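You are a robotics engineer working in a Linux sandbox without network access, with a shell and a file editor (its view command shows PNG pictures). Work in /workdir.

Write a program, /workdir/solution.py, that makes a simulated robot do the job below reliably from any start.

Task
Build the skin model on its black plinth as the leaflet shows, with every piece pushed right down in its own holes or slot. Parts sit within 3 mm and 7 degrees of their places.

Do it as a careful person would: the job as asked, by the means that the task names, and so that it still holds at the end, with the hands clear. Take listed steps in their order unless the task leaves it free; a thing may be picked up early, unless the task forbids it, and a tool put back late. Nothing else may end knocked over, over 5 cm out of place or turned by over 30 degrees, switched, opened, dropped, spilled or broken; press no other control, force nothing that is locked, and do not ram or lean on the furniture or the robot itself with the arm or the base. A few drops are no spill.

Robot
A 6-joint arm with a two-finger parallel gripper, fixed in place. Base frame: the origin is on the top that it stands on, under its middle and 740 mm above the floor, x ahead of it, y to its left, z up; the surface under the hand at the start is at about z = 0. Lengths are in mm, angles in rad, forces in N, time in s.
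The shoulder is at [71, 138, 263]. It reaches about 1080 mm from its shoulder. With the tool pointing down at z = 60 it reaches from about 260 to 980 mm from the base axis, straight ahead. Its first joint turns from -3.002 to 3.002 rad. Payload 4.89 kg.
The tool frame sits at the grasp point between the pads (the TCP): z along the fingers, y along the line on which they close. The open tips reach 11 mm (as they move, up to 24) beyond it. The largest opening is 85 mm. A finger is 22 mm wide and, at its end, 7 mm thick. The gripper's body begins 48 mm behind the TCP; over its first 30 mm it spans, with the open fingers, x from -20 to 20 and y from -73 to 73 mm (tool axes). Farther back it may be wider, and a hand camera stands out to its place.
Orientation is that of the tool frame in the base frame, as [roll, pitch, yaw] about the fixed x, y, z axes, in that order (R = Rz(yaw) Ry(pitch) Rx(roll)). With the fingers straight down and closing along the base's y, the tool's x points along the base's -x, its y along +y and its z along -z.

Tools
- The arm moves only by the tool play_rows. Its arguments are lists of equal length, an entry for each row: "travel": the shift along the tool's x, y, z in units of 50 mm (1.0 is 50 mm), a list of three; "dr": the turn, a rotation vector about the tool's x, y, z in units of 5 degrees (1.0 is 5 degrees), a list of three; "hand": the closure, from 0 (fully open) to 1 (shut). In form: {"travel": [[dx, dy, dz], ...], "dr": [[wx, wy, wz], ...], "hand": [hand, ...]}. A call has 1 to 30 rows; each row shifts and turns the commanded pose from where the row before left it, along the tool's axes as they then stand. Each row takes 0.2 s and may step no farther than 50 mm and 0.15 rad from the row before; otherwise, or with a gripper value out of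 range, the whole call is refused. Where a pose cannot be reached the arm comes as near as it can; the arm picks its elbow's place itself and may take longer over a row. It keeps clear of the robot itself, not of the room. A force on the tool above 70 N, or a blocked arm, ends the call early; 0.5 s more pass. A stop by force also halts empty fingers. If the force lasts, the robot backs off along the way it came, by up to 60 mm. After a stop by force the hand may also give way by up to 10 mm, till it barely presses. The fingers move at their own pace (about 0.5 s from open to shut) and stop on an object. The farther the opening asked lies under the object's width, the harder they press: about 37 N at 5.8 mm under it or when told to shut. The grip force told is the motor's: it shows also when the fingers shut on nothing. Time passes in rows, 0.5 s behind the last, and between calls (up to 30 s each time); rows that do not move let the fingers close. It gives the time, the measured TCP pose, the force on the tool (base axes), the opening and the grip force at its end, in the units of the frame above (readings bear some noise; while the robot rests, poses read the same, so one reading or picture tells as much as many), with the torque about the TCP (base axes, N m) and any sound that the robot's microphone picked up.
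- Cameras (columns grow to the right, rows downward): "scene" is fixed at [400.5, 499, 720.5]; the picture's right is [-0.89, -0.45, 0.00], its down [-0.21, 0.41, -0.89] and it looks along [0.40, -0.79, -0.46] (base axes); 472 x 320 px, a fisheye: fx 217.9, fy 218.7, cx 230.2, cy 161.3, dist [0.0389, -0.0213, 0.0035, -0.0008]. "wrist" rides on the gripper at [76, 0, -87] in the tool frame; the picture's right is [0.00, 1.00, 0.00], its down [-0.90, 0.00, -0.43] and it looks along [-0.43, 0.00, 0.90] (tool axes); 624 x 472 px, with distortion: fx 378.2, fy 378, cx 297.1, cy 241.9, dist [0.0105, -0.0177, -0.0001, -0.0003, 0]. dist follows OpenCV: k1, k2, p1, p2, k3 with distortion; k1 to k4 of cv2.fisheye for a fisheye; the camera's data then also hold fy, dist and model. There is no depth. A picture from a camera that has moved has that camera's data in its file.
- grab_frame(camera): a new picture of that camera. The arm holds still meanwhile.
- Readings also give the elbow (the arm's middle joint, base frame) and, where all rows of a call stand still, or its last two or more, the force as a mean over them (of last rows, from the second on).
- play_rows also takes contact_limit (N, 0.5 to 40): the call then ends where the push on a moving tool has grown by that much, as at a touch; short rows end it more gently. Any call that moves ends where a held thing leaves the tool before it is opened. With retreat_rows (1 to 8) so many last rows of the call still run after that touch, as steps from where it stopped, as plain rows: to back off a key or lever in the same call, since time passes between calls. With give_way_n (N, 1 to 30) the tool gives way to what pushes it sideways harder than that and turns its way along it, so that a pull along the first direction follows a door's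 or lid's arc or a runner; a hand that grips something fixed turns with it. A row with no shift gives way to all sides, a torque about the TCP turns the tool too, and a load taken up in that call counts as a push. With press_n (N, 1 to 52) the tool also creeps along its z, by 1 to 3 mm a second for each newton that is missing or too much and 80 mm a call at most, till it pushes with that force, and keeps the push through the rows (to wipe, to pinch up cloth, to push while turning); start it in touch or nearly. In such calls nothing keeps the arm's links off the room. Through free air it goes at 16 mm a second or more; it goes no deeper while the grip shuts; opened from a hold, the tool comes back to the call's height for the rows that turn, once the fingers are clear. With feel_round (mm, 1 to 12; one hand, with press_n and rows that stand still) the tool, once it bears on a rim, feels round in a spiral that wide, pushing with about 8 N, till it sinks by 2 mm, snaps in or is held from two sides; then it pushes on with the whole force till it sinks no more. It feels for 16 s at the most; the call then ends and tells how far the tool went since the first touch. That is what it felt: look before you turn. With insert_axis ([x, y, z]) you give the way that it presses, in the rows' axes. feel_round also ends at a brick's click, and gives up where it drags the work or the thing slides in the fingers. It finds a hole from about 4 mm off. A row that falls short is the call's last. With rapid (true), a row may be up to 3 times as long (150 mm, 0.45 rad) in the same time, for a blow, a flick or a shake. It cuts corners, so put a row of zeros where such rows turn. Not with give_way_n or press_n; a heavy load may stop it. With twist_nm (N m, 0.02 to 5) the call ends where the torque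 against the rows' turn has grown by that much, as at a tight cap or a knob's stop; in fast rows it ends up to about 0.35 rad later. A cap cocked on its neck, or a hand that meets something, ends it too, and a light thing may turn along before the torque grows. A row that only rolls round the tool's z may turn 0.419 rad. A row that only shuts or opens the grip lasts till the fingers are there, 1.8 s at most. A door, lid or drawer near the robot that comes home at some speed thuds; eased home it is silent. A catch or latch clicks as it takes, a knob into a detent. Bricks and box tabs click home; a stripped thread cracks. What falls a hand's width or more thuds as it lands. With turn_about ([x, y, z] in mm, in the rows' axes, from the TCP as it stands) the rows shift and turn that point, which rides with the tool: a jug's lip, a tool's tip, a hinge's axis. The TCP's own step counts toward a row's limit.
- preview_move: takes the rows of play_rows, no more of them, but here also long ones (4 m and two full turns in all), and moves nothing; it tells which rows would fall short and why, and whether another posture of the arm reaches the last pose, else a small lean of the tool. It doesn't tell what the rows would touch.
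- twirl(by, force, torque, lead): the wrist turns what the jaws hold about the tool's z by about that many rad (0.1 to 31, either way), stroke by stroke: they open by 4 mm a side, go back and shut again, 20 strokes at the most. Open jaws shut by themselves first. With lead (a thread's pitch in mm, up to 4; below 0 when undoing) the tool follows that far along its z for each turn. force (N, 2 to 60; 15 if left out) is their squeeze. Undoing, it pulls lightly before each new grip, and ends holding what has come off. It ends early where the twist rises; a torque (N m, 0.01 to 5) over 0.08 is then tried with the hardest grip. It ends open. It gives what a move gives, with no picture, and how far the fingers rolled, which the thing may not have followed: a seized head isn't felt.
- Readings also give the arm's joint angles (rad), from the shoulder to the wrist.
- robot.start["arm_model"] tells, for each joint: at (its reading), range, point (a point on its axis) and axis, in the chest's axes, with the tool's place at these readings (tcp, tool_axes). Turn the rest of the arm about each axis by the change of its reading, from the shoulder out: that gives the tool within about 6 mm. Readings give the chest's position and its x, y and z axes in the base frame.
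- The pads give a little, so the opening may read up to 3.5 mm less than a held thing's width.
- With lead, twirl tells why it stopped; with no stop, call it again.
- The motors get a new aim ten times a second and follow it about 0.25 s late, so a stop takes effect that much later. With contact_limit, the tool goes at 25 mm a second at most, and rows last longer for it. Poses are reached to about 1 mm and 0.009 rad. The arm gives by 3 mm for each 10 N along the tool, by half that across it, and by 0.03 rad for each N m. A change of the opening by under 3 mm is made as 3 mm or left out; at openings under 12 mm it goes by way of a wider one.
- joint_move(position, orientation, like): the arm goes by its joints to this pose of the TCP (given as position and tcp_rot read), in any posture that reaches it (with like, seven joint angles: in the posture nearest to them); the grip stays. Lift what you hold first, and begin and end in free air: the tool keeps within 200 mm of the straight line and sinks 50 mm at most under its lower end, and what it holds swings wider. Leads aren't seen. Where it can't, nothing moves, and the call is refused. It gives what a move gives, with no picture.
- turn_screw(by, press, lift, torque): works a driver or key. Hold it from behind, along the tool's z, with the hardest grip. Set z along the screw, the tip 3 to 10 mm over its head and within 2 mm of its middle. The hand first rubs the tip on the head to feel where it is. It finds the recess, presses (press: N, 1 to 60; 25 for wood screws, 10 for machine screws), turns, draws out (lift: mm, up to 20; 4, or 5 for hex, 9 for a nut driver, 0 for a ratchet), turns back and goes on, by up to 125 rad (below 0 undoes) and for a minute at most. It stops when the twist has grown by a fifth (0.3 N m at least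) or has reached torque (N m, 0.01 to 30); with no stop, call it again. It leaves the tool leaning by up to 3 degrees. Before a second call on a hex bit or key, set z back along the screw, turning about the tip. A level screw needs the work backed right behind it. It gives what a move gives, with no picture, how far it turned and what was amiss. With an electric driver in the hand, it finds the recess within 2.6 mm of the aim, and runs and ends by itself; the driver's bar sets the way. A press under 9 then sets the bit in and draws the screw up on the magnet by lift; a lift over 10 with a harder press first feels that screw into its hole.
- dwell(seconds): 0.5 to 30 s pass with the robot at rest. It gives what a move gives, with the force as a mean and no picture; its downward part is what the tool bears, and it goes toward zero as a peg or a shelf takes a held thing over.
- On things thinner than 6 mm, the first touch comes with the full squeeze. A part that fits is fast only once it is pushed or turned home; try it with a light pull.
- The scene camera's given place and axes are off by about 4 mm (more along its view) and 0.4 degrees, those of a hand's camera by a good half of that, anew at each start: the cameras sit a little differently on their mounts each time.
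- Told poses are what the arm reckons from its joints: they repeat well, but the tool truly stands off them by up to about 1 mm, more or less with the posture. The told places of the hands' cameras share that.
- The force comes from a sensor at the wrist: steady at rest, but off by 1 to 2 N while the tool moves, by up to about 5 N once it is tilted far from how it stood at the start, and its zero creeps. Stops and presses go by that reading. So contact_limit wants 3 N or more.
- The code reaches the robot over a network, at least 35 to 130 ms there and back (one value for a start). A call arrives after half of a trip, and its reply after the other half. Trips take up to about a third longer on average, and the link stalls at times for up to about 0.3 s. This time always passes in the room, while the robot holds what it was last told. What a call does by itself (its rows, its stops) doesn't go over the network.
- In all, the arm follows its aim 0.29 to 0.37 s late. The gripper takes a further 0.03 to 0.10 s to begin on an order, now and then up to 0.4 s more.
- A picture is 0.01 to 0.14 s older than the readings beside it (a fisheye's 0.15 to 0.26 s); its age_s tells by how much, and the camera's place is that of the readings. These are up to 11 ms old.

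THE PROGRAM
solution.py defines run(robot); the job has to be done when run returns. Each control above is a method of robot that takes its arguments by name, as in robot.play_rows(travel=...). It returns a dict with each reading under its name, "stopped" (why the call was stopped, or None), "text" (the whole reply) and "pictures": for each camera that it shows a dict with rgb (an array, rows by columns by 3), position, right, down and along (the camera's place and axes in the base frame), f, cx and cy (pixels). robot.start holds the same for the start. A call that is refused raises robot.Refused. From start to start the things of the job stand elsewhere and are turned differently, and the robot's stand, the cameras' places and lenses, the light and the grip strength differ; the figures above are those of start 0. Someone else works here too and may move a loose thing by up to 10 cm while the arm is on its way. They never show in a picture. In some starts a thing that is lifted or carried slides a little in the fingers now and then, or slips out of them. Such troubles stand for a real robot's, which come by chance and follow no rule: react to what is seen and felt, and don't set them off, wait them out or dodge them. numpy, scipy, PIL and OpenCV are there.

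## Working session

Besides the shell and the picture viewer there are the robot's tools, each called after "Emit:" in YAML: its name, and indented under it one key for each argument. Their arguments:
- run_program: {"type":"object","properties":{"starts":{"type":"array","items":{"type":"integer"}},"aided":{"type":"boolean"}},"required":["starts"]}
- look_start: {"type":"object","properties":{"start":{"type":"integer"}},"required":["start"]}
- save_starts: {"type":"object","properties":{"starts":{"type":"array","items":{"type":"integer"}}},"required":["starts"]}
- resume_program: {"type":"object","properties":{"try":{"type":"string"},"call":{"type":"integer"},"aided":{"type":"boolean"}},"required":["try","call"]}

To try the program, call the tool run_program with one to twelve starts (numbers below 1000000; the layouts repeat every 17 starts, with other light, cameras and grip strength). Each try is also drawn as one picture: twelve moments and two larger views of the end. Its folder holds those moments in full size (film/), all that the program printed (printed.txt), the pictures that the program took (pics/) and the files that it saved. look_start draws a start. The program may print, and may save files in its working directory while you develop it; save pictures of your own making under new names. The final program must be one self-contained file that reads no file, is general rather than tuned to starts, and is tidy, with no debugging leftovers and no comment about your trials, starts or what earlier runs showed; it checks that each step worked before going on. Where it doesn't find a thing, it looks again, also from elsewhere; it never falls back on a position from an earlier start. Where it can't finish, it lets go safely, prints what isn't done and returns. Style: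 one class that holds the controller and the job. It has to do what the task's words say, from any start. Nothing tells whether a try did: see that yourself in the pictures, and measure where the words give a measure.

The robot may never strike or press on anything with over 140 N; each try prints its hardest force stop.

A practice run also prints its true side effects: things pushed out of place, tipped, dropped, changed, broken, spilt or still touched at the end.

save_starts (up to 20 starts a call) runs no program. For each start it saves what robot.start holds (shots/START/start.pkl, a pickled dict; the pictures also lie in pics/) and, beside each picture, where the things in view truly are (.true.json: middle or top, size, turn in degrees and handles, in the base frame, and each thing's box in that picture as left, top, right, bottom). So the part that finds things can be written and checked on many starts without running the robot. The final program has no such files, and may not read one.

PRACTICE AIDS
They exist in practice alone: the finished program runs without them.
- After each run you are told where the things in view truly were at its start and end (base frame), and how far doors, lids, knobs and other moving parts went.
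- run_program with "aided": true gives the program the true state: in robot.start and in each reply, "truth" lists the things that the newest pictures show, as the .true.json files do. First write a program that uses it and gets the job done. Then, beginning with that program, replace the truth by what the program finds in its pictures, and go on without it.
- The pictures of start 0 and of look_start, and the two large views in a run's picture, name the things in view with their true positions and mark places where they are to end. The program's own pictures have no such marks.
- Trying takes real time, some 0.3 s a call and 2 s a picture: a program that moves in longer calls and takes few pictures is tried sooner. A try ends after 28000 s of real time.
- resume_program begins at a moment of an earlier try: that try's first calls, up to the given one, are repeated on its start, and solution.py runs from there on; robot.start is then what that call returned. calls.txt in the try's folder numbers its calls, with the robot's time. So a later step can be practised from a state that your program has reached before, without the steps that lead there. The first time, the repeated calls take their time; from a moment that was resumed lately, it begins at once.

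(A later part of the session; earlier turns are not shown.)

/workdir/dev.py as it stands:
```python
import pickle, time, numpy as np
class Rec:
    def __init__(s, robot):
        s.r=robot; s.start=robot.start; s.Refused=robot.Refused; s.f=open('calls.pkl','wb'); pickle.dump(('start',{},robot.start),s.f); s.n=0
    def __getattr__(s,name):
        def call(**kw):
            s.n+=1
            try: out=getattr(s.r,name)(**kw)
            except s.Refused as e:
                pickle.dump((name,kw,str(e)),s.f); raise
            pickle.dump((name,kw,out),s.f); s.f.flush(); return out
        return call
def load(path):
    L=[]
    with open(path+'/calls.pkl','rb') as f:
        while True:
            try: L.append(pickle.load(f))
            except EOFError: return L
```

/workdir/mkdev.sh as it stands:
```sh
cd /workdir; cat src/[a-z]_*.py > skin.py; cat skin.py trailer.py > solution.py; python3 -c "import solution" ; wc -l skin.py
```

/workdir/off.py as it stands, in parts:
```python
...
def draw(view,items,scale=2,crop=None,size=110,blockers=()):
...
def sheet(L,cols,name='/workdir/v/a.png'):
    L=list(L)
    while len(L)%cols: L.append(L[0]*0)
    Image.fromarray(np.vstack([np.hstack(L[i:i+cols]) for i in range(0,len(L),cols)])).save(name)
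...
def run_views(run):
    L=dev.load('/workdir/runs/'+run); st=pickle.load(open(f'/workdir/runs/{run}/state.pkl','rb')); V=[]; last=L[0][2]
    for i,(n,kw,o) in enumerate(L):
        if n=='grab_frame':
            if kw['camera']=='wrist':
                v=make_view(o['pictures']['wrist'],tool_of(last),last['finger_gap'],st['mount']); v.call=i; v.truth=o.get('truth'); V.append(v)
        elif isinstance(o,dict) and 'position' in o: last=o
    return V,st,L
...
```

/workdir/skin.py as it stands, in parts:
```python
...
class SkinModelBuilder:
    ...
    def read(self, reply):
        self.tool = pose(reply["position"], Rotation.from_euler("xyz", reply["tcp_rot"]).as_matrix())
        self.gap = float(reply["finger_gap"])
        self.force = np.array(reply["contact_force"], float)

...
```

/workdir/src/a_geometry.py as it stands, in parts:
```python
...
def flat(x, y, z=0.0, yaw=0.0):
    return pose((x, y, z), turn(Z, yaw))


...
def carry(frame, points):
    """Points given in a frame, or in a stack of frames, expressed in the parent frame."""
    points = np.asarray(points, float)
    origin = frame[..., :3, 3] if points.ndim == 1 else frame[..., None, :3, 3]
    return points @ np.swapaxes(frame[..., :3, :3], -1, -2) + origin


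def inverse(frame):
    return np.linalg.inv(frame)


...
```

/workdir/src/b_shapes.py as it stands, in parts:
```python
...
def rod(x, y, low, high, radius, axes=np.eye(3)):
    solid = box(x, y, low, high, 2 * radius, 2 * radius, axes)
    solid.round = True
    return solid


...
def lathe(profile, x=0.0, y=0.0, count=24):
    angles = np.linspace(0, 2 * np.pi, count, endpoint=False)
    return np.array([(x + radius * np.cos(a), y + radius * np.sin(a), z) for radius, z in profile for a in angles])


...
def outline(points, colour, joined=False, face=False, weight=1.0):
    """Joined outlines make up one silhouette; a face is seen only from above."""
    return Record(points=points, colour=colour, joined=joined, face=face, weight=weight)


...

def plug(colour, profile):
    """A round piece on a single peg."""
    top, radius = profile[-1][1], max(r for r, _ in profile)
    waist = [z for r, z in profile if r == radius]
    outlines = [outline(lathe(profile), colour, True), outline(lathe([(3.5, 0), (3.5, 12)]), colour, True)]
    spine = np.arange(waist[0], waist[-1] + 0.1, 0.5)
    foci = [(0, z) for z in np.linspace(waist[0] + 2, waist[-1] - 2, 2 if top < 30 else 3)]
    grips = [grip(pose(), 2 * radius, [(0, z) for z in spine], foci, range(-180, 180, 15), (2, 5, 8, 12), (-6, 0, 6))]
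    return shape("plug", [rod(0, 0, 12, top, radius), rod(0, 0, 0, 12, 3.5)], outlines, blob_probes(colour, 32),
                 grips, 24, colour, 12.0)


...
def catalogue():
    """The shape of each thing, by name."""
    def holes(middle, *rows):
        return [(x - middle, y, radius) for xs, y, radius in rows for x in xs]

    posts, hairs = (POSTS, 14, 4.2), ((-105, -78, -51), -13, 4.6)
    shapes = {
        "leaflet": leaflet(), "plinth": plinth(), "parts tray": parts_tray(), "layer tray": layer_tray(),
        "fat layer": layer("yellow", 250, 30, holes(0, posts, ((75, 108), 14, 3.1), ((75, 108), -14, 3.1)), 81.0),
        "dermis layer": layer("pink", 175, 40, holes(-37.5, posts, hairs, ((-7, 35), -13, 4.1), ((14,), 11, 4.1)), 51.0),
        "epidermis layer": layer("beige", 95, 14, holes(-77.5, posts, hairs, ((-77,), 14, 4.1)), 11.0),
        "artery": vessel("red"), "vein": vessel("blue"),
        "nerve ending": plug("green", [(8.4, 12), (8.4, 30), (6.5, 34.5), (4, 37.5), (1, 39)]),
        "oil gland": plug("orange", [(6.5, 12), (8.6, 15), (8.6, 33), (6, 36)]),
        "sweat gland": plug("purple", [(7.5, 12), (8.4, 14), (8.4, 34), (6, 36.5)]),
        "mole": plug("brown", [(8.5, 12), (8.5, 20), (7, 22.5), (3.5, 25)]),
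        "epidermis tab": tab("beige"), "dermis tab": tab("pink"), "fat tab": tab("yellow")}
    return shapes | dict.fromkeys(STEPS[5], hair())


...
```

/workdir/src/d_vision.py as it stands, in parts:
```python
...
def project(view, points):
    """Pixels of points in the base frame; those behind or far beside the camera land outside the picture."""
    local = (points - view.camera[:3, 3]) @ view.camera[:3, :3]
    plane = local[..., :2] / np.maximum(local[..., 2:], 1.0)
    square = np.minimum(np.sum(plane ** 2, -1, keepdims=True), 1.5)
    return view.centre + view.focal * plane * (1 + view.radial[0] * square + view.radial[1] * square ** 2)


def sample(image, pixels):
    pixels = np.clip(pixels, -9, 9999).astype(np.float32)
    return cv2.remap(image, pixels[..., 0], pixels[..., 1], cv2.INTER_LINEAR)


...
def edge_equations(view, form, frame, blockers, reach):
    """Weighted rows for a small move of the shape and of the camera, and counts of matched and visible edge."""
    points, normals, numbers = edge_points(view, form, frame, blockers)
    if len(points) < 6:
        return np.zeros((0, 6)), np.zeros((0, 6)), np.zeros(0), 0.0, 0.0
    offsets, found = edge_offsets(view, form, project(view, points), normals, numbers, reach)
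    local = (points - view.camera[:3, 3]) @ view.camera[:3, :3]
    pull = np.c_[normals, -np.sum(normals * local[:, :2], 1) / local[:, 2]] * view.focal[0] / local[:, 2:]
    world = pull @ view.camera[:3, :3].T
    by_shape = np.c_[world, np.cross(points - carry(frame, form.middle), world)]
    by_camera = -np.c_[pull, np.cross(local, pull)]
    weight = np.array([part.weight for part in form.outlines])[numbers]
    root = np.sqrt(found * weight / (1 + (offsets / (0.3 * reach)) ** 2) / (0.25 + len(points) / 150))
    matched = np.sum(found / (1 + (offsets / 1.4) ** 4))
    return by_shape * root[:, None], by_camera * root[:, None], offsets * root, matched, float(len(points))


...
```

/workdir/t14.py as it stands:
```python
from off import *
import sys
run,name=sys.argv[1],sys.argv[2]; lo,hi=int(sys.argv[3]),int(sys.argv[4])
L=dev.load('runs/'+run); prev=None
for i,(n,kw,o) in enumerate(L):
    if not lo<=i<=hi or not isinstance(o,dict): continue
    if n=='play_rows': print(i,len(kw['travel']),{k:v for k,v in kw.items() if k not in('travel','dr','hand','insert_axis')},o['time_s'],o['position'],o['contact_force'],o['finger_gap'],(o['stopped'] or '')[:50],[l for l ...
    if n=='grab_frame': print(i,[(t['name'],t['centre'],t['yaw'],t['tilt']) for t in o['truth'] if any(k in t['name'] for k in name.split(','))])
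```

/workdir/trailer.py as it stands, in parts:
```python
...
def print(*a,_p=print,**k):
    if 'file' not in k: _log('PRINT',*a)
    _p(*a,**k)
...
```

```bash
cd /workdir && python3 t14.py 012_start5 'dermis layer,nerve,plinth' 380 440 | cut -c1-300 | grep -v " 2 {} "; grep -v "settle\|rows {" runs/012_start5/dev.txt | cut -c1-200 | awk -F'[][]' '$2>395 && $2<440'
```

```text
380 20 {} 715.4 [304.9, -496.3, 199.4] [2.5, -2.0, -0.2] 16.5  []
381 [('skin model plinth', [408.0, -438.0, 50.0], -170.0, 0), ('dermis layer', [409.0, -555.0, 49.0], 84.0, 16), ('epidermis layer', [353.0, -656.0, 21.0], 154.0, 159), ('model nerve ending', [314.0, -486.0, 180.0], -94.0, 37)]
382 21 {} 720.5 [396.4, -471.2, 143.2] [0.7, -1.2, 0.8] 16.5  []
383 [('skin model plinth', [408.0, -438.0, 50.0], -170.0, 0), ('dermis layer', [409.0, -555.0, 49.0], 84.0, 16), ('epidermis layer', [353.0, -656.0, 21.0], 154.0, 159), ('model nerve ending', [399.0, -470.0, 120.0], 130.0, 2)]
384 7 {} 722.8 [394.3, -472.7, 229.5] [0.9, -1.6, 0.0] 16.5  []
385 [('skin model plinth', [408.0, -438.0, 50.0], -170.0, 0), ('dermis layer', [409.0, -555.0, 49.0], 84.0, 16), ('epidermis layer', [353.0, -656.0, 21.0], 154.0, 159), ('model nerve ending', [395.0, -465.0, 207.0], 118.0, 18)]
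386 20 {} 727.7 [304.9, -495.9, 198.8] [1.5, -2.4, 0.1] 16.5  []
387 [('skin model plinth', [408.0, -438.0, 50.0], -170.0, 0), ('dermis layer', [409.0, -555.0, 49.0], 84.0, 16), ('epidermis layer', [353.0, -656.0, 21.0], 154.0, 159), ('model nerve ending', [314.0, -486.0, 180.0], -94.0, 36)]
388 21 {} 732.8 [396.2, -470.7, 143.1] [0.5, -0.7, 0.4] 16.5  []
389 [('skin model plinth', [408.0, -438.0, 50.0], -170.0, 0), ('dermis layer', [409.0, -555.0, 49.0], 84.0, 16), ('epidermis layer', [353.0, -656.0, 21.0], 154.0, 159), ('model nerve ending', [399.0, -470.0, 120.0], 130.0, 2)]
390 7 {} 735.1 [393.8, -472.6, 229.8] [0.5, -0.9, -0.4] 16.5  []
391 [('skin model plinth', [408.0, -438.0, 50.0], -170.0, 0), ('dermis layer', [409.0, -555.0, 49.0], 84.0, 16), ('epidermis layer', [353.0, -656.0, 21.0], 154.0, 159), ('model nerve ending', [395.0, -465.0, 207.0], 118.0, 18)]
392 20 {} 740.0 [304.4, -495.9, 199.4] [1.7, -2.4, -0.2] 16.5  []
393 [('skin model plinth', [408.0, -438.0, 50.0], -170.0, 0), ('dermis layer', [409.0, -555.0, 49.0], 84.0, 16), ('epidermis layer', [353.0, -656.0, 21.0], 154.0, 159), ('model nerve ending', [314.0, -486.0, 180.0], -94.0, 37)]
394 21 {} 745.1 [396.8, -470.3, 142.8] [0.3, -0.4, 0.8] 16.5  []
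395 6 {} 747.0 [396.8, -470.4, 142.8] [0.6, -0.6, 1.2] 16.5  []
396 [('skin model plinth', [408.0, -438.0, 50.0], -170.0, 0), ('dermis layer', [409.0, -555.0, 49.0], 84.0, 16), ('epidermis layer', [353.0, -656.0, 21.0], 154.0, 159), ('model nerve ending', [399.0, -470.0, 119.0], 130.0, 2)]
397 7 {} 749.3 [394.0, -472.7, 228.7] [1.1, -0.9, 0.3] 16.5  []
398 [('skin model plinth', [408.0, -438.0, 50.0], -170.0, 0), ('dermis layer', [409.0, -555.0, 49.0], 84.0, 16), ('epidermis layer', [353.0, -656.0, 21.0], 154.0, 159), ('model nerve ending', [395.0, -465.0, 206.0], 118.0, 18)]
399 20 {} 754.2 [305.5, -496.2, 198.4] [1.7, -1.7, 0.0] 16.5  []
400 [('skin model plinth', [408.0, -438.0, 50.0], -170.0, 0), ('dermis layer', [409.0, -555.0, 49.0], 84.0, 16), ('epidermis layer', [353.0, -656.0, 21.0], 154.0, 159), ('model nerve ending', [315.0, -486.0, 179.0], -94.0, 37)]
401 21 {} 759.3 [396.4, -470.3, 143.0] [0.8, -0.9, 1.3] 16.5  []
402 [('skin model plinth', [408.0, -438.0, 50.0], -170.0, 0), ('dermis layer', [409.0, -555.0, 49.0], 84.0, 16), ('epidermis layer', [353.0, -656.0, 21.0], 154.0, 159), ('model nerve ending', [399.0, -469.0, 119.0], 130.0, 2)]
403 7 {} 761.6 [394.1, -473.0, 229.4] [1.0, -0.8, -0.2] 16.5  []
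404 [('skin model plinth', [408.0, -438.0, 50.0], -170.0, 0), ('dermis layer', [409.0, -555.0, 49.0], 84.0, 16), ('epidermis layer', [353.0, -656.0, 21.0], 154.0, 159), ('model nerve ending', [395.0, -466.0, 207.0], 118.0, 18)]
405 20 {} 766.5 [304.6, -496.2, 198.4] [1.7, -2.6, 0.4] 16.5  []
406 [('skin model plinth', [408.0, -438.0, 50.0], -170.0, 0), ('dermis layer', [409.0, -555.0, 49.0], 84.0, 16), ('epidermis layer', [353.0, -656.0, 21.0], 154.0, 159), ('model nerve ending', [314.0, -486.0, 179.0], -94.0, 37)]
407 21 {} 771.6 [396.0, -470.5, 142.8] [0.9, 0.1, 0.9] 16.5  []
408 [('skin model plinth', [408.0, -438.0, 50.0], -170.0, 0), ('dermis layer', [409.0, -555.0, 49.0], 84.0, 16), ('epidermis layer', [353.0, -656.0, 21.0], 154.0, 159), ('model nerve ending', [399.0, -470.0, 119.0], 130.0, 2)]
409 7 {} 773.9 [394.1, -472.9, 229.4] [0.9, -1.1, 0.0] 16.5  []
410 [('skin model plinth', [408.0, -438.0, 50.0], -170.0, 0), ('dermis layer', [409.0, -555.0, 49.0], 84.0, 16), ('epidermis layer', [353.0, -656.0, 21.0], 154.0, 159), ('model nerve ending', [395.0, -465.0, 207.0], 118.0, 18)]
411 20 {} 778.8 [304.7, -496.4, 199.1] [1.9, -2.5, -0.2] 16.5  []
412 [('skin model plinth', [408.0, -438.0, 50.0], -170.0, 0), ('dermis layer', [409.0, -555.0, 49.0], 84.0, 16), ('epidermis layer', [353.0, -656.0, 21.0], 154.0, 159), ('model nerve ending', [314.0, -486.0, 180.0], -94.0, 37)]
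413 21 {} 783.9 [395.5, -470.9, 143.3] [0.2, -0.1, 1.2] 16.5  []
414 [('skin model plinth', [408.0, -438.0, 50.0], -170.0, 0), ('dermis layer', [409.0, -555.0, 49.0], 84.0, 16), ('epidermis layer', [353.0, -656.0, 21.0], 154.0, 159), ('model nerve ending', [398.0, -470.0, 120.0], 130.0, 3)]
415 7 {} 786.2 [393.7, -473.0, 229.7] [1.1, -1.2, -0.2] 16.5  []
416 [('skin model plinth', [408.0, -438.0, 50.0], -170.0, 0), ('dermis layer', [409.0, -555.0, 49.0], 84.0, 16), ('epidermis layer', [353.0, -656.0, 21.0], 154.0, 159), ('model nerve ending', [395.0, -466.0, 207.0], 118.0, 18)]
417 20 {} 791.0 [304.6, -496.2, 199.4] [1.5, -2.1, -0.1] 16.5  []
418 [('skin model plinth', [408.0, -438.0, 50.0], -170.0, 0), ('dermis layer', [409.0, -555.0, 49.0], 84.0, 16), ('epidermis layer', [353.0, -656.0, 21.0], 154.0, 159), ('model nerve ending', [314.0, -486.0, 180.0], -94.0, 37)]
419 21 {} 796.1 [395.4, -470.3, 143.4] [0.8, -0.6, 1.2] 16.5  []
420 7 {} 798.2 [396.8, -471.1, 143.5] [0.9, -1.2, 1.4] 16.5  []
421 [('skin model plinth', [408.0, -438.0, 50.0], -170.0, 0), ('dermis layer', [409.0, -555.0, 49.0], 84.0, 16), ('epidermis layer', [353.0, -656.0, 21.0], 154.0, 159), ('model nerve ending', [400.0, -470.0, 120.0], 130.0, 3)]
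422 7 {} 800.5 [395.0, -473.6, 229.1] [1.5, -1.3, 0.0] 16.5  []
423 [('skin model plinth', [408.0, -438.0, 50.0], -170.0, 0), ('dermis layer', [409.0, -555.0, 49.0], 84.0, 16), ('epidermis layer', [353.0, -656.0, 21.0], 154.0, 159), ('model nerve ending', [396.0, -466.0, 207.0], 118.0, 18)]
424 20 {} 805.4 [305.6, -496.3, 198.4] [2.1, -2.4, 0.0] 16.5  []
425 [('skin model plinth', [408.0, -438.0, 50.0], -170.0, 0), ('dermis layer', [409.0, -555.0, 49.0], 84.0, 16), ('epidermis layer', [353.0, -656.0, 21.0], 154.0, 159), ('model nerve ending', [315.0, -486.0, 179.0], -94.0, 37)]
426 21 {} 810.5 [396.8, -471.3, 143.8] [0.8, -0.9, 0.9] 16.5  []
427 [('skin model plinth', [408.0, -438.0, 50.0], -170.0, 0), ('dermis layer', [409.0, -555.0, 49.0], 84.0, 16), ('epidermis layer', [353.0, -656.0, 21.0], 154.0, 159), ('model nerve ending', [400.0, -470.0, 121.0], 130.0, 3)]
428 7 {} 812.8 [394.2, -473.5, 229.6] [1.3, -1.5, 0.3] 16.5  []
429 [('skin model plinth', [408.0, -438.0, 50.0], -170.0, 0), ('dermis layer', [409.0, -555.0, 49.0], 84.0, 16), ('epidermis layer', [353.0, -656.0, 21.0], 154.0, 159), ('model nerve ending', [395.0, -466.0, 207.0], 118.0, 18)]
430 20 {} 817.7 [305.0, -496.4, 198.9] [1.7, -2.0, 0.0] 16.5  []
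431 [('skin model plinth', [408.0, -438.0, 50.0], -170.0, 0), ('dermis layer', [409.0, -555.0, 49.0], 84.0, 16), ('epidermis layer', [353.0, -656.0, 21.0], 154.0, 159), ('model nerve ending', [314.0, -486.0, 180.0], -94.0, 37)]
432 21 {} 822.8 [396.7, -471.3, 144.0] [0.4, -0.7, 0.9] 16.5  []
433 [('skin model plinth', [408.0, -438.0, 50.0], -170.0, 0), ('dermis layer', [409.0, -555.0, 49.0], 84.0, 16), ('epidermis layer', [353.0, -656.0, 21.0], 154.0, 159), ('model nerve ending', [399.0, -470.0, 120.0], 130.0, 2)]
434 7 {} 825.1 [394.4, -473.6, 229.6] [1.2, -1.3, 0.1] 16.5  []
435 [('skin model plinth', [408.0, -438.0, 50.0], -170.0, 0), ('dermis layer', [409.0, -555.0, 49.0], 84.0, 16), ('epidermis layer', [353.0, -656.0, 21.0], 154.0, 159), ('model nerve ending', [395.0, -466.0, 207.0], 118.0, 18)]
436 20 {} 829.9 [305.2, -496.3, 198.7] [1.9, -2.0, -0.5] 16.5  []
437 [('skin model plinth', [408.0, -438.0, 50.0], -170.0, 0), ('dermis layer', [409.0, -555.0, 49.0], 84.0, 16), ('epidermis layer', [353.0, -656.0, 21.0], 154.0, 159), ('model nerve ending', [314.0, -486.0, 180.0], -94.0, 37)]
438 21 {} 835.0 [396.1, -470.9, 144.0] [0.9, -0.4, 1.3] 16.5  []
439 [('skin model plinth', [408.0, -438.0, 50.0], -170.0, 0), ('dermis layer', [409.0, -555.0, 49.0], 84.0, 16), ('epidermis layer', [353.0, -656.0, 21.0], 154.0, 159), ('model nerve ending', [399.0, -470.0, 121.0], 130.0, 3)]
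440 7 {} 837.4 [393.9, -473.8, 230.0] [1.0, -1.2, 0.5] 16.5  []
[396] check_hold v116 gap 16.5 foot(tool) [ 0.1  -0.04  0.01] rot [-0.02  0.1   0.  ] m[0.66] n[28] m[0.66] n[28] slid [ 0.3 -0.  -0.2] 0.2 
[396] confirm dermis layer False v116 [ 449.4 -449.3   71.2] yaw -169.3 tilt 1.9 d[0. 0. 0.] r[ 0.  0. -0.] m[0.04] n[70] 
[400] confirm plinth True v118 [ 406.8 -438.2   49. ] yaw -170.3 tilt 0.2 d[-0.02  0.06  0.09] r[ 0.01 -0.   -0.  ] m[0.93 0.89 0.95 0.91 0.99] n[215 219 235 204 105] 
[402] check_hold v119 gap 16.5 foot(tool) [0.07 0.02 0.06] rot [-0.01 -0.03  0.  ] m[0.66] n[28] m[0.67] n[28] slid [0.1 0.  0.1] 0.1 
[402] confirm dermis layer False v119 [ 449.4 -449.3   71.3] yaw -169.3 tilt 1.9 d[-0.  0.  0.] r[-0.  0.  0.] m[0.04] n[71] 
[406] confirm plinth True v121 [ 406.8 -438.1   48.9] yaw -170.2 tilt 0.3 d[ 0.   -0.07 -0.09] r[ 0.01 -0.    0.01] m[0.92 0.91 0.95 0.9  0.99] n[217 219 235 204 105] 
[408] check_hold v122 gap 16.5 foot(tool) [ 0.13 -0.05  0.05] rot [-0.02  0.05  0.  ] m[0.66] n[28] m[0.71] n[26] slid [ 0.3 -0.  -0.2] -0.0 
[408] confirm dermis layer False v122 [ 449.4 -449.2   71.2] yaw -169.3 tilt 1.9 d[ 0.  0. -0.] r[-0.  0. -0.] m[0.03] n[72] 
[412] confirm plinth True v124 [ 406.8 -438.1   48.9] yaw -170.2 tilt 0.3 d[-0.01  0.02 -0.01] r[ 0.01 -0.    0.01] m[0.93 0.91 0.95 0.9  0.99] n[219 217 235 204 105] 
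[414] check_hold v125 gap 16.5 foot(tool) [-0.12  0.04 -0.09] rot [-0.01  0.02  0.  ] m[0.69] n[27] m[0.69] n[27] slid [-0.2  0.   0.1] 0.1 
[414] confirm dermis layer False v125 [ 449.4 -449.2   71.2] yaw -169.3 tilt 1.9 d[0. 0. 0.] r[-0. -0.  0.] m[0.03] n[72] 
[418] confirm plinth True v127 [ 406.8 -438.1   49. ] yaw -170.2 tilt 0.3 d[0.02 0.   0.03] r[ 0.01 -0.   -0.02] m[0.94 0.9  0.95 0.91 0.99] n[217 218 235 204 105] 
[419] PRINT Trying again: the nerve ending does not go into its place.
[421] check_hold v128 gap 16.5 foot(tool) [ 0.14 -0.05  0.05] rot [-0.02  0.07 -0.  ] m[0.66] n[28] m[0.73] n[28] slid [ 0.3 -0.  -0. ] 0.2 
[421] confirm dermis layer False v128 [ 449.4 -449.2   71.2] yaw -169.3 tilt 1.9 d[0. 0. 0.] r[ 0.  0. -0.] m[0.04] n[73] 
[425] confirm plinth True v130 [ 406.8 -438.1   49. ] yaw -170.3 tilt 0.3 d[0.   0.01 0.04] r[ 0.01 -0.   -0.01] m[0.93 0.89 0.95 0.91 0.99] n[214 220 236 204 105] 
[427] check_hold v131 gap 16.5 foot(tool) [-0.01  0.02 -0.03] rot [-0.01  0.06  0.  ] m[0.67] n[28] m[0.67] n[28] slid [-0.   0.   0.1] 0.2 
[427] confirm dermis layer False v131 [ 449.4 -449.2   71.2] yaw -169.3 tilt 1.9 d[ 0.  0. -0.] r[-0. -0. -0.] m[0.03] n[73] 
[431] confirm plinth True v133 [ 406.8 -438.1   49. ] yaw -170.2 tilt 0.3 d[-0.02  0.03  0.05] r[ 0.01 -0.    0.02] m[0.93 0.89 0.95 0.9  0.99] n[215 217 235 204 105] 
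[433] check_hold v134 gap 16.5 foot(tool) [0.06 0.07 0.1 ] rot [ 0.  -0.1  0. ] m[0.66] n[28] m[0.67] n[28] slid [-0.1  0.1  0.4] 0.0 
[433] confirm dermis layer False v134 [ 449.4 -449.2   71.3] yaw -169.3 tilt 1.9 d[0. 0. 0.] r[ 0.  0. -0.] m[0.03] n[73] 
[437] confirm plinth True v136 [ 406.8 -438.1   49. ] yaw -170.2 tilt 0.3 d[ 0.02 -0.02 -0.07] r[ 0.01 -0.   -0.01] m[0.91 0.9  0.95 0.91 0.99] n[218 219 235 204 105] 
[439] check_hold v137 gap 16.5 foot(tool) [-0.09  0.05 -0.06] rot [-0.01  0.02  0.  ] m[0.67] n[28] m[0.69] n[27] slid [-0.3  0.   0.1] -0.1 
[439] confirm dermis layer False v137 [ 449.4 -449.2   71.2] yaw -169.3 tilt 1.9 d[0. 0. 0.] r[-0.  0.  0.] m[0.03] n[72] 
```

```bash
cd /workdir && python3 t14.py 012_start5 'dermis layer,nerve' 300 380 | grep -v " 2 {} " | sed "s/'//g; s/\.0,/,/g; s/stopped in row//" | cut -c1-170 | awk '/dermis layer, \[409/{c++} c<1{a[NR]=$0} c==1&&!d{for(i=NR-14;i<NR;i++)print a[i]; print; d=1}'
```

```text
300 3 {} 554.6 [396.2, -472.1, 142.6] [0.5, -1, 0.4] 16.5  []
301 [(dermis layer, [449, -451, 68.0], -171, 0), (epidermis layer, [488, -444, 95.0], -171, 0), (model nerve ending, [399, -471, 119.0], 130, 5)]
303 5 {contact_limit: 5.0} 557.0 [397.5, -471.2, 130.6] [0.4, -0.9, 1.7] 16.5  3: the force on the tool changed by []
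304 5 {press_n: 12, feel_round: 4} 563.9 [396, -473.8, 119.5] [-0.9, -0.9, 0.8] 16.5  5: it sank and bears again, or is h []
306 2 {contact_limit: 5.0} 566.1 [396.1, -474, 119.4] [0.4, -1.1, 1.1] 16.5  2: the force on the tool changed by []
307 3 {} 567.5 [396, -473.5, 142.4] [0.3, -0.4, -2.5] 16.5  []
308 [(dermis layer, [448, -451, 91.0], -170, 1), (epidermis layer, [488, -444, 117.0], -170, 1), (model nerve ending, [399, -472, 120.0], 131, 5)]
309 7 {} 569.8 [394.4, -472.6, 229.1] [1.2, -1.1, -2.6] 16.5  []
310 [(dermis layer, [446, -452, 174.0], 173, 15), (epidermis layer, [488, -464, 194.0], 173, 15), (model nerve ending, [395, -465, 207.0], 118, 18)]
311 20 {} 574.6 [305.1, -496.4, 198.4] [1.6, -2.7, 0.0] 16.5  []
312 [(dermis layer, [409, -555, 49.0], 84, 16), (epidermis layer, [353, -656, 21.0], 154, 159), (model nerve ending, [315, -487, 179.0], -94, 36)]
```

```bash
cd /workdir && python3 - <<'E'
import re
s=open('src/b_shapes.py').read()
s=s.replace('''def plug(colour, profile):
    """A round piece on a single peg."""
    top, radius = profile[-1][1], max(r for r, _ in profile)
    waist = [z for r, z in profile if r == radius]
    outlines = [outline(lathe(profile), colour, True), outline(lathe([(3.5, 0), (3.5, 12)]), colour, True)]
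''','''def plug(colour, profile, clear=0):
    """A round piece on a single peg; up to the profile's point number clear it is see-through."""
    top, radius = profile[-1][1], max(r for r, _ in profile)
    waist = [z for r, z in profile if r == radius]
    outlines = [outline(lathe(profile[clear:]), colour, True), outline(lathe([(2.9, 0), (3.8, 1), (3.8, 12)]), colour, True)]
    if clear:
        outlines.append(outline(lathe(profile[:clear + 1]), "any", True))
''')
s=s.replace('rod(0, 0, 0, 12, 3.5)], outlines','rod(0, 0, 0, 12, 3.8)], outlines')
s=s.replace('[(8.4, 12), (8.4, 30), (6.5, 34.5), (4, 37.5), (1, 39)])','[(8.4, 12), (8.4, 27), (8.4, 30), (6.5, 34.5), (4, 37.5), (1, 39)], 1)')
s=s.replace('[(6.5, 12), (8.6, 15), (8.6, 33), (6, 36)]','[(6, 12), (8.2, 14.5), (8.2, 32.5), (6.3, 35.3), (3, 36)]')
s=s.replace('[(7.5, 12), (8.4, 14), (8.4, 34), (6, 36.5)]','[(8.2, 12), (8.2, 32), (6, 35), (2.5, 38)]')
s=s.replace('[(8.5, 12), (8.5, 20), (7, 22.5), (3.5, 25)]','[(8.5, 12), (8.5, 20.5), (7.3, 23), (4, 24.6), (1, 25)]')
open('src/b_shapes.py','w').write(s)
s=open('src/d_vision.py').read()
s=s.replace('''    matched = np.sum(found / (1 + (offsets / 1.4) ** 4))
''','''    matched = np.sum(found / (1 + (offsets / np.hypot(1.2, 0.5 * view.focal[0] / local[:, 2])) ** 4))
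''')
open('src/d_vision.py','w').write(s)
E
sh mkdev.sh; cat > t18.py <<'E'
from off import *
out=[]
for run,ks,tn in (('011_start1',(-4,-3,-2,-1),'epidermis name tab'),('011_start5',(-4,-3,-2,-1),'epidermis name tab'),('012_start2',(4,5,6,7),'epidermis layer')):
    V,st,L=run_views(run)
    t=[t for v in V[:12] for t in v.truth if t['name']==tn][0]
    for k in ks:
        v=V[k]; out.append(cv2.resize(draw(v,[],scale=3,crop=t['centre'],size=90 if 'tab' in tn else 180).copy(),(270,270),interpolation=cv2.INTER_AREA))
        p=project(v,np.array(t['centre'])+[0,0,13.5 if 'tab' in tn else 7]); c=sample(v.rgb,p[None,None]); print(run,k,cv2.cvtColor(c,cv2.COLOR_RGB2HSV).ravel())
sheet(out,4)
E
rm -f v/a.png; python3 t18.py; python3 t16.py 'nerve ending' v/b.png
```

```text
1391 skin.py
011_start1 -4 [52.85  0.13  1.  ]
011_start1 -3 [59.91  0.07  1.  ]
011_start1 -2 [46.75  0.11  0.96]
011_start1 -1 [41.34  0.22  0.79]
011_start5 -4 [34.99  0.23  0.89]
011_start5 -3 [43.25  0.18  0.97]
011_start5 -2 [59.39  0.11  1.  ]
011_start5 -1 [46.71  0.05  0.99]
012_start2 4 [38.35  0.24  1.  ]
012_start2 5 [53.42  0.15  0.96]
012_start2 6 [46.44  0.19  0.99]
012_start2 7 [59.19  0.13  1.  ]
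012_start5 308 130 [399.0, -472.0, 120.0] [17.0, 17.0, 39.0] 5 0.52 [-0.5 -0.4  0. ]
012_start5 437 131 [314.0, -486.0, 180.0] [17.0, 17.0, 39.0] 37 0.7 [ 0.2 -0.8  0.1]
012_start7 466 131 [484.0, -55.0, 116.0] [17.0, 17.0, 39.0] 4 0.92 [ 0.5 -0.4  0. ]
012_start7 515 137 [542.0, -128.0, 177.0] [17.0, 17.0, 39.0] 36 0.5 [ 0.   0.2 -0.1]
012_start7 222 153 [810.0, 162.0, 26.0] [17.0, 17.0, 39.0] 0 1.0 [-0.5  0.4 -0. ]
012_start5 124 153 [435.0, -59.0, 26.0] [17.0, 17.0, 39.0] 0 0.54 [0.  0.1 0.2]
012_start5 283 171 [400.0, -471.0, 96.0] [17.0, 17.0, 39.0] 0 0.94 [0.2 0.3 0.1]
012_start7 399 173 [488.0, -56.0, 96.0] [17.0, 17.0, 39.0] 0 0.92 [0.3 0.5 0.2]
012_start2 166 312 [268.0, 187.0, 24.0] [17.0, 17.0, 39.0] 0 0.73 [-0.4  0.3  0.2]
011_start1 30 327 [747.0, 343.0, 24.0] [17.0, 17.0, 39.0] 0 0.92 [ 0.7 -0.2  0.1]
```

View /workdir/v/a.png

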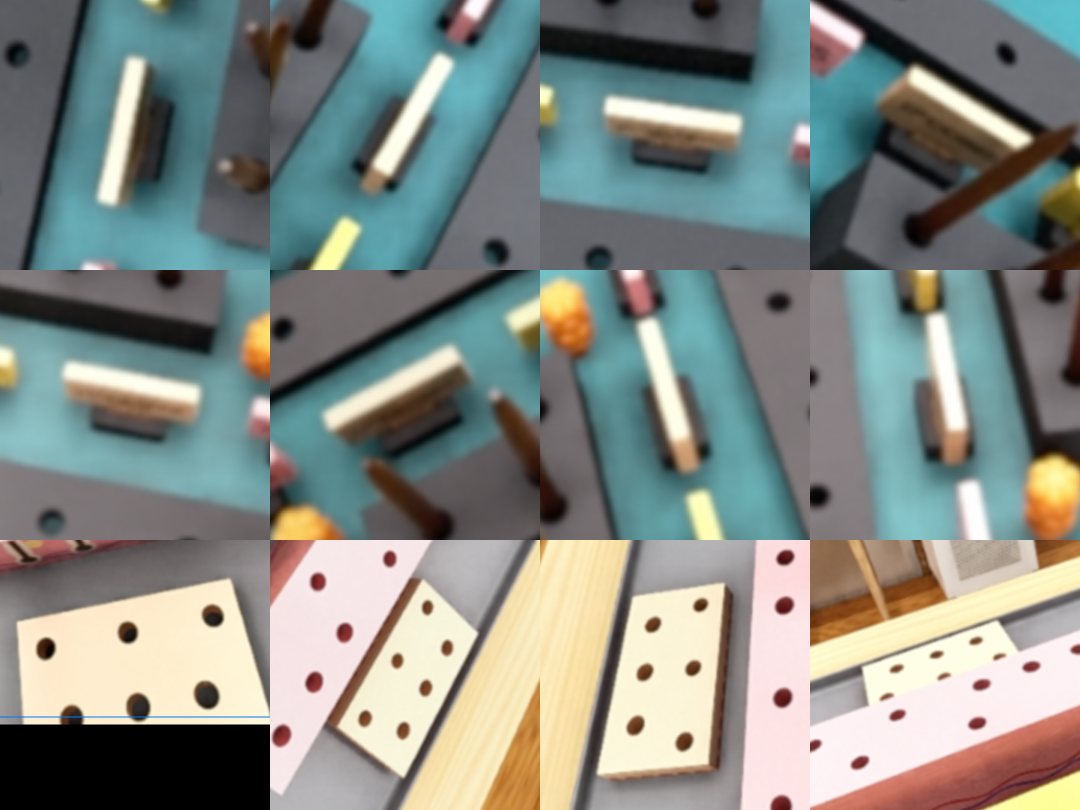

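```bash
cd /workdir && cat > t19.py <<'E'
from off import *
import glob,os
rows=[]
for tn in ('epidermis name tab','dermis name tab','fat name tab'):
    c={1:[],-1:[]}
    for run in sorted(glob.glob('runs/012_*')):
        run=os.path.basename(run); V,st,L=run_views(run)
        for v in V[8:]:
            for t in v.truth or []:
                if t['name']==tn:
                    T=flat(*t['centre'],t['yaw']); e=carry(inverse(T),v.camera[:3,3]); u=project(v,T[:3,3])
                    if 30<u[0]<590 and 30<u[1]<440: c[int(np.sign(e[1]))].append((np.linalg.norm(e)**2/abs(e[1]),v,T))
    for s in (-1,1):
        for q,v,T in sorted(c[s],key=lambda x:x[0])[:2]:
            xs,zs=np.meshgrid(np.linspace(-28,28,300)*-s,np.linspace(22,-14,190))
            P=carry(T,np.stack([xs,xs*0+3*s,zs],-1).reshape(-1,3)).reshape(190,300,3)
            rows.append((255*sample(v.rgb,project(v,P))**.75).astype(np.uint8))
sheet(rows,4)
E
rm -f v/a.png; python3 t19.py
```

```text
(no output)
```

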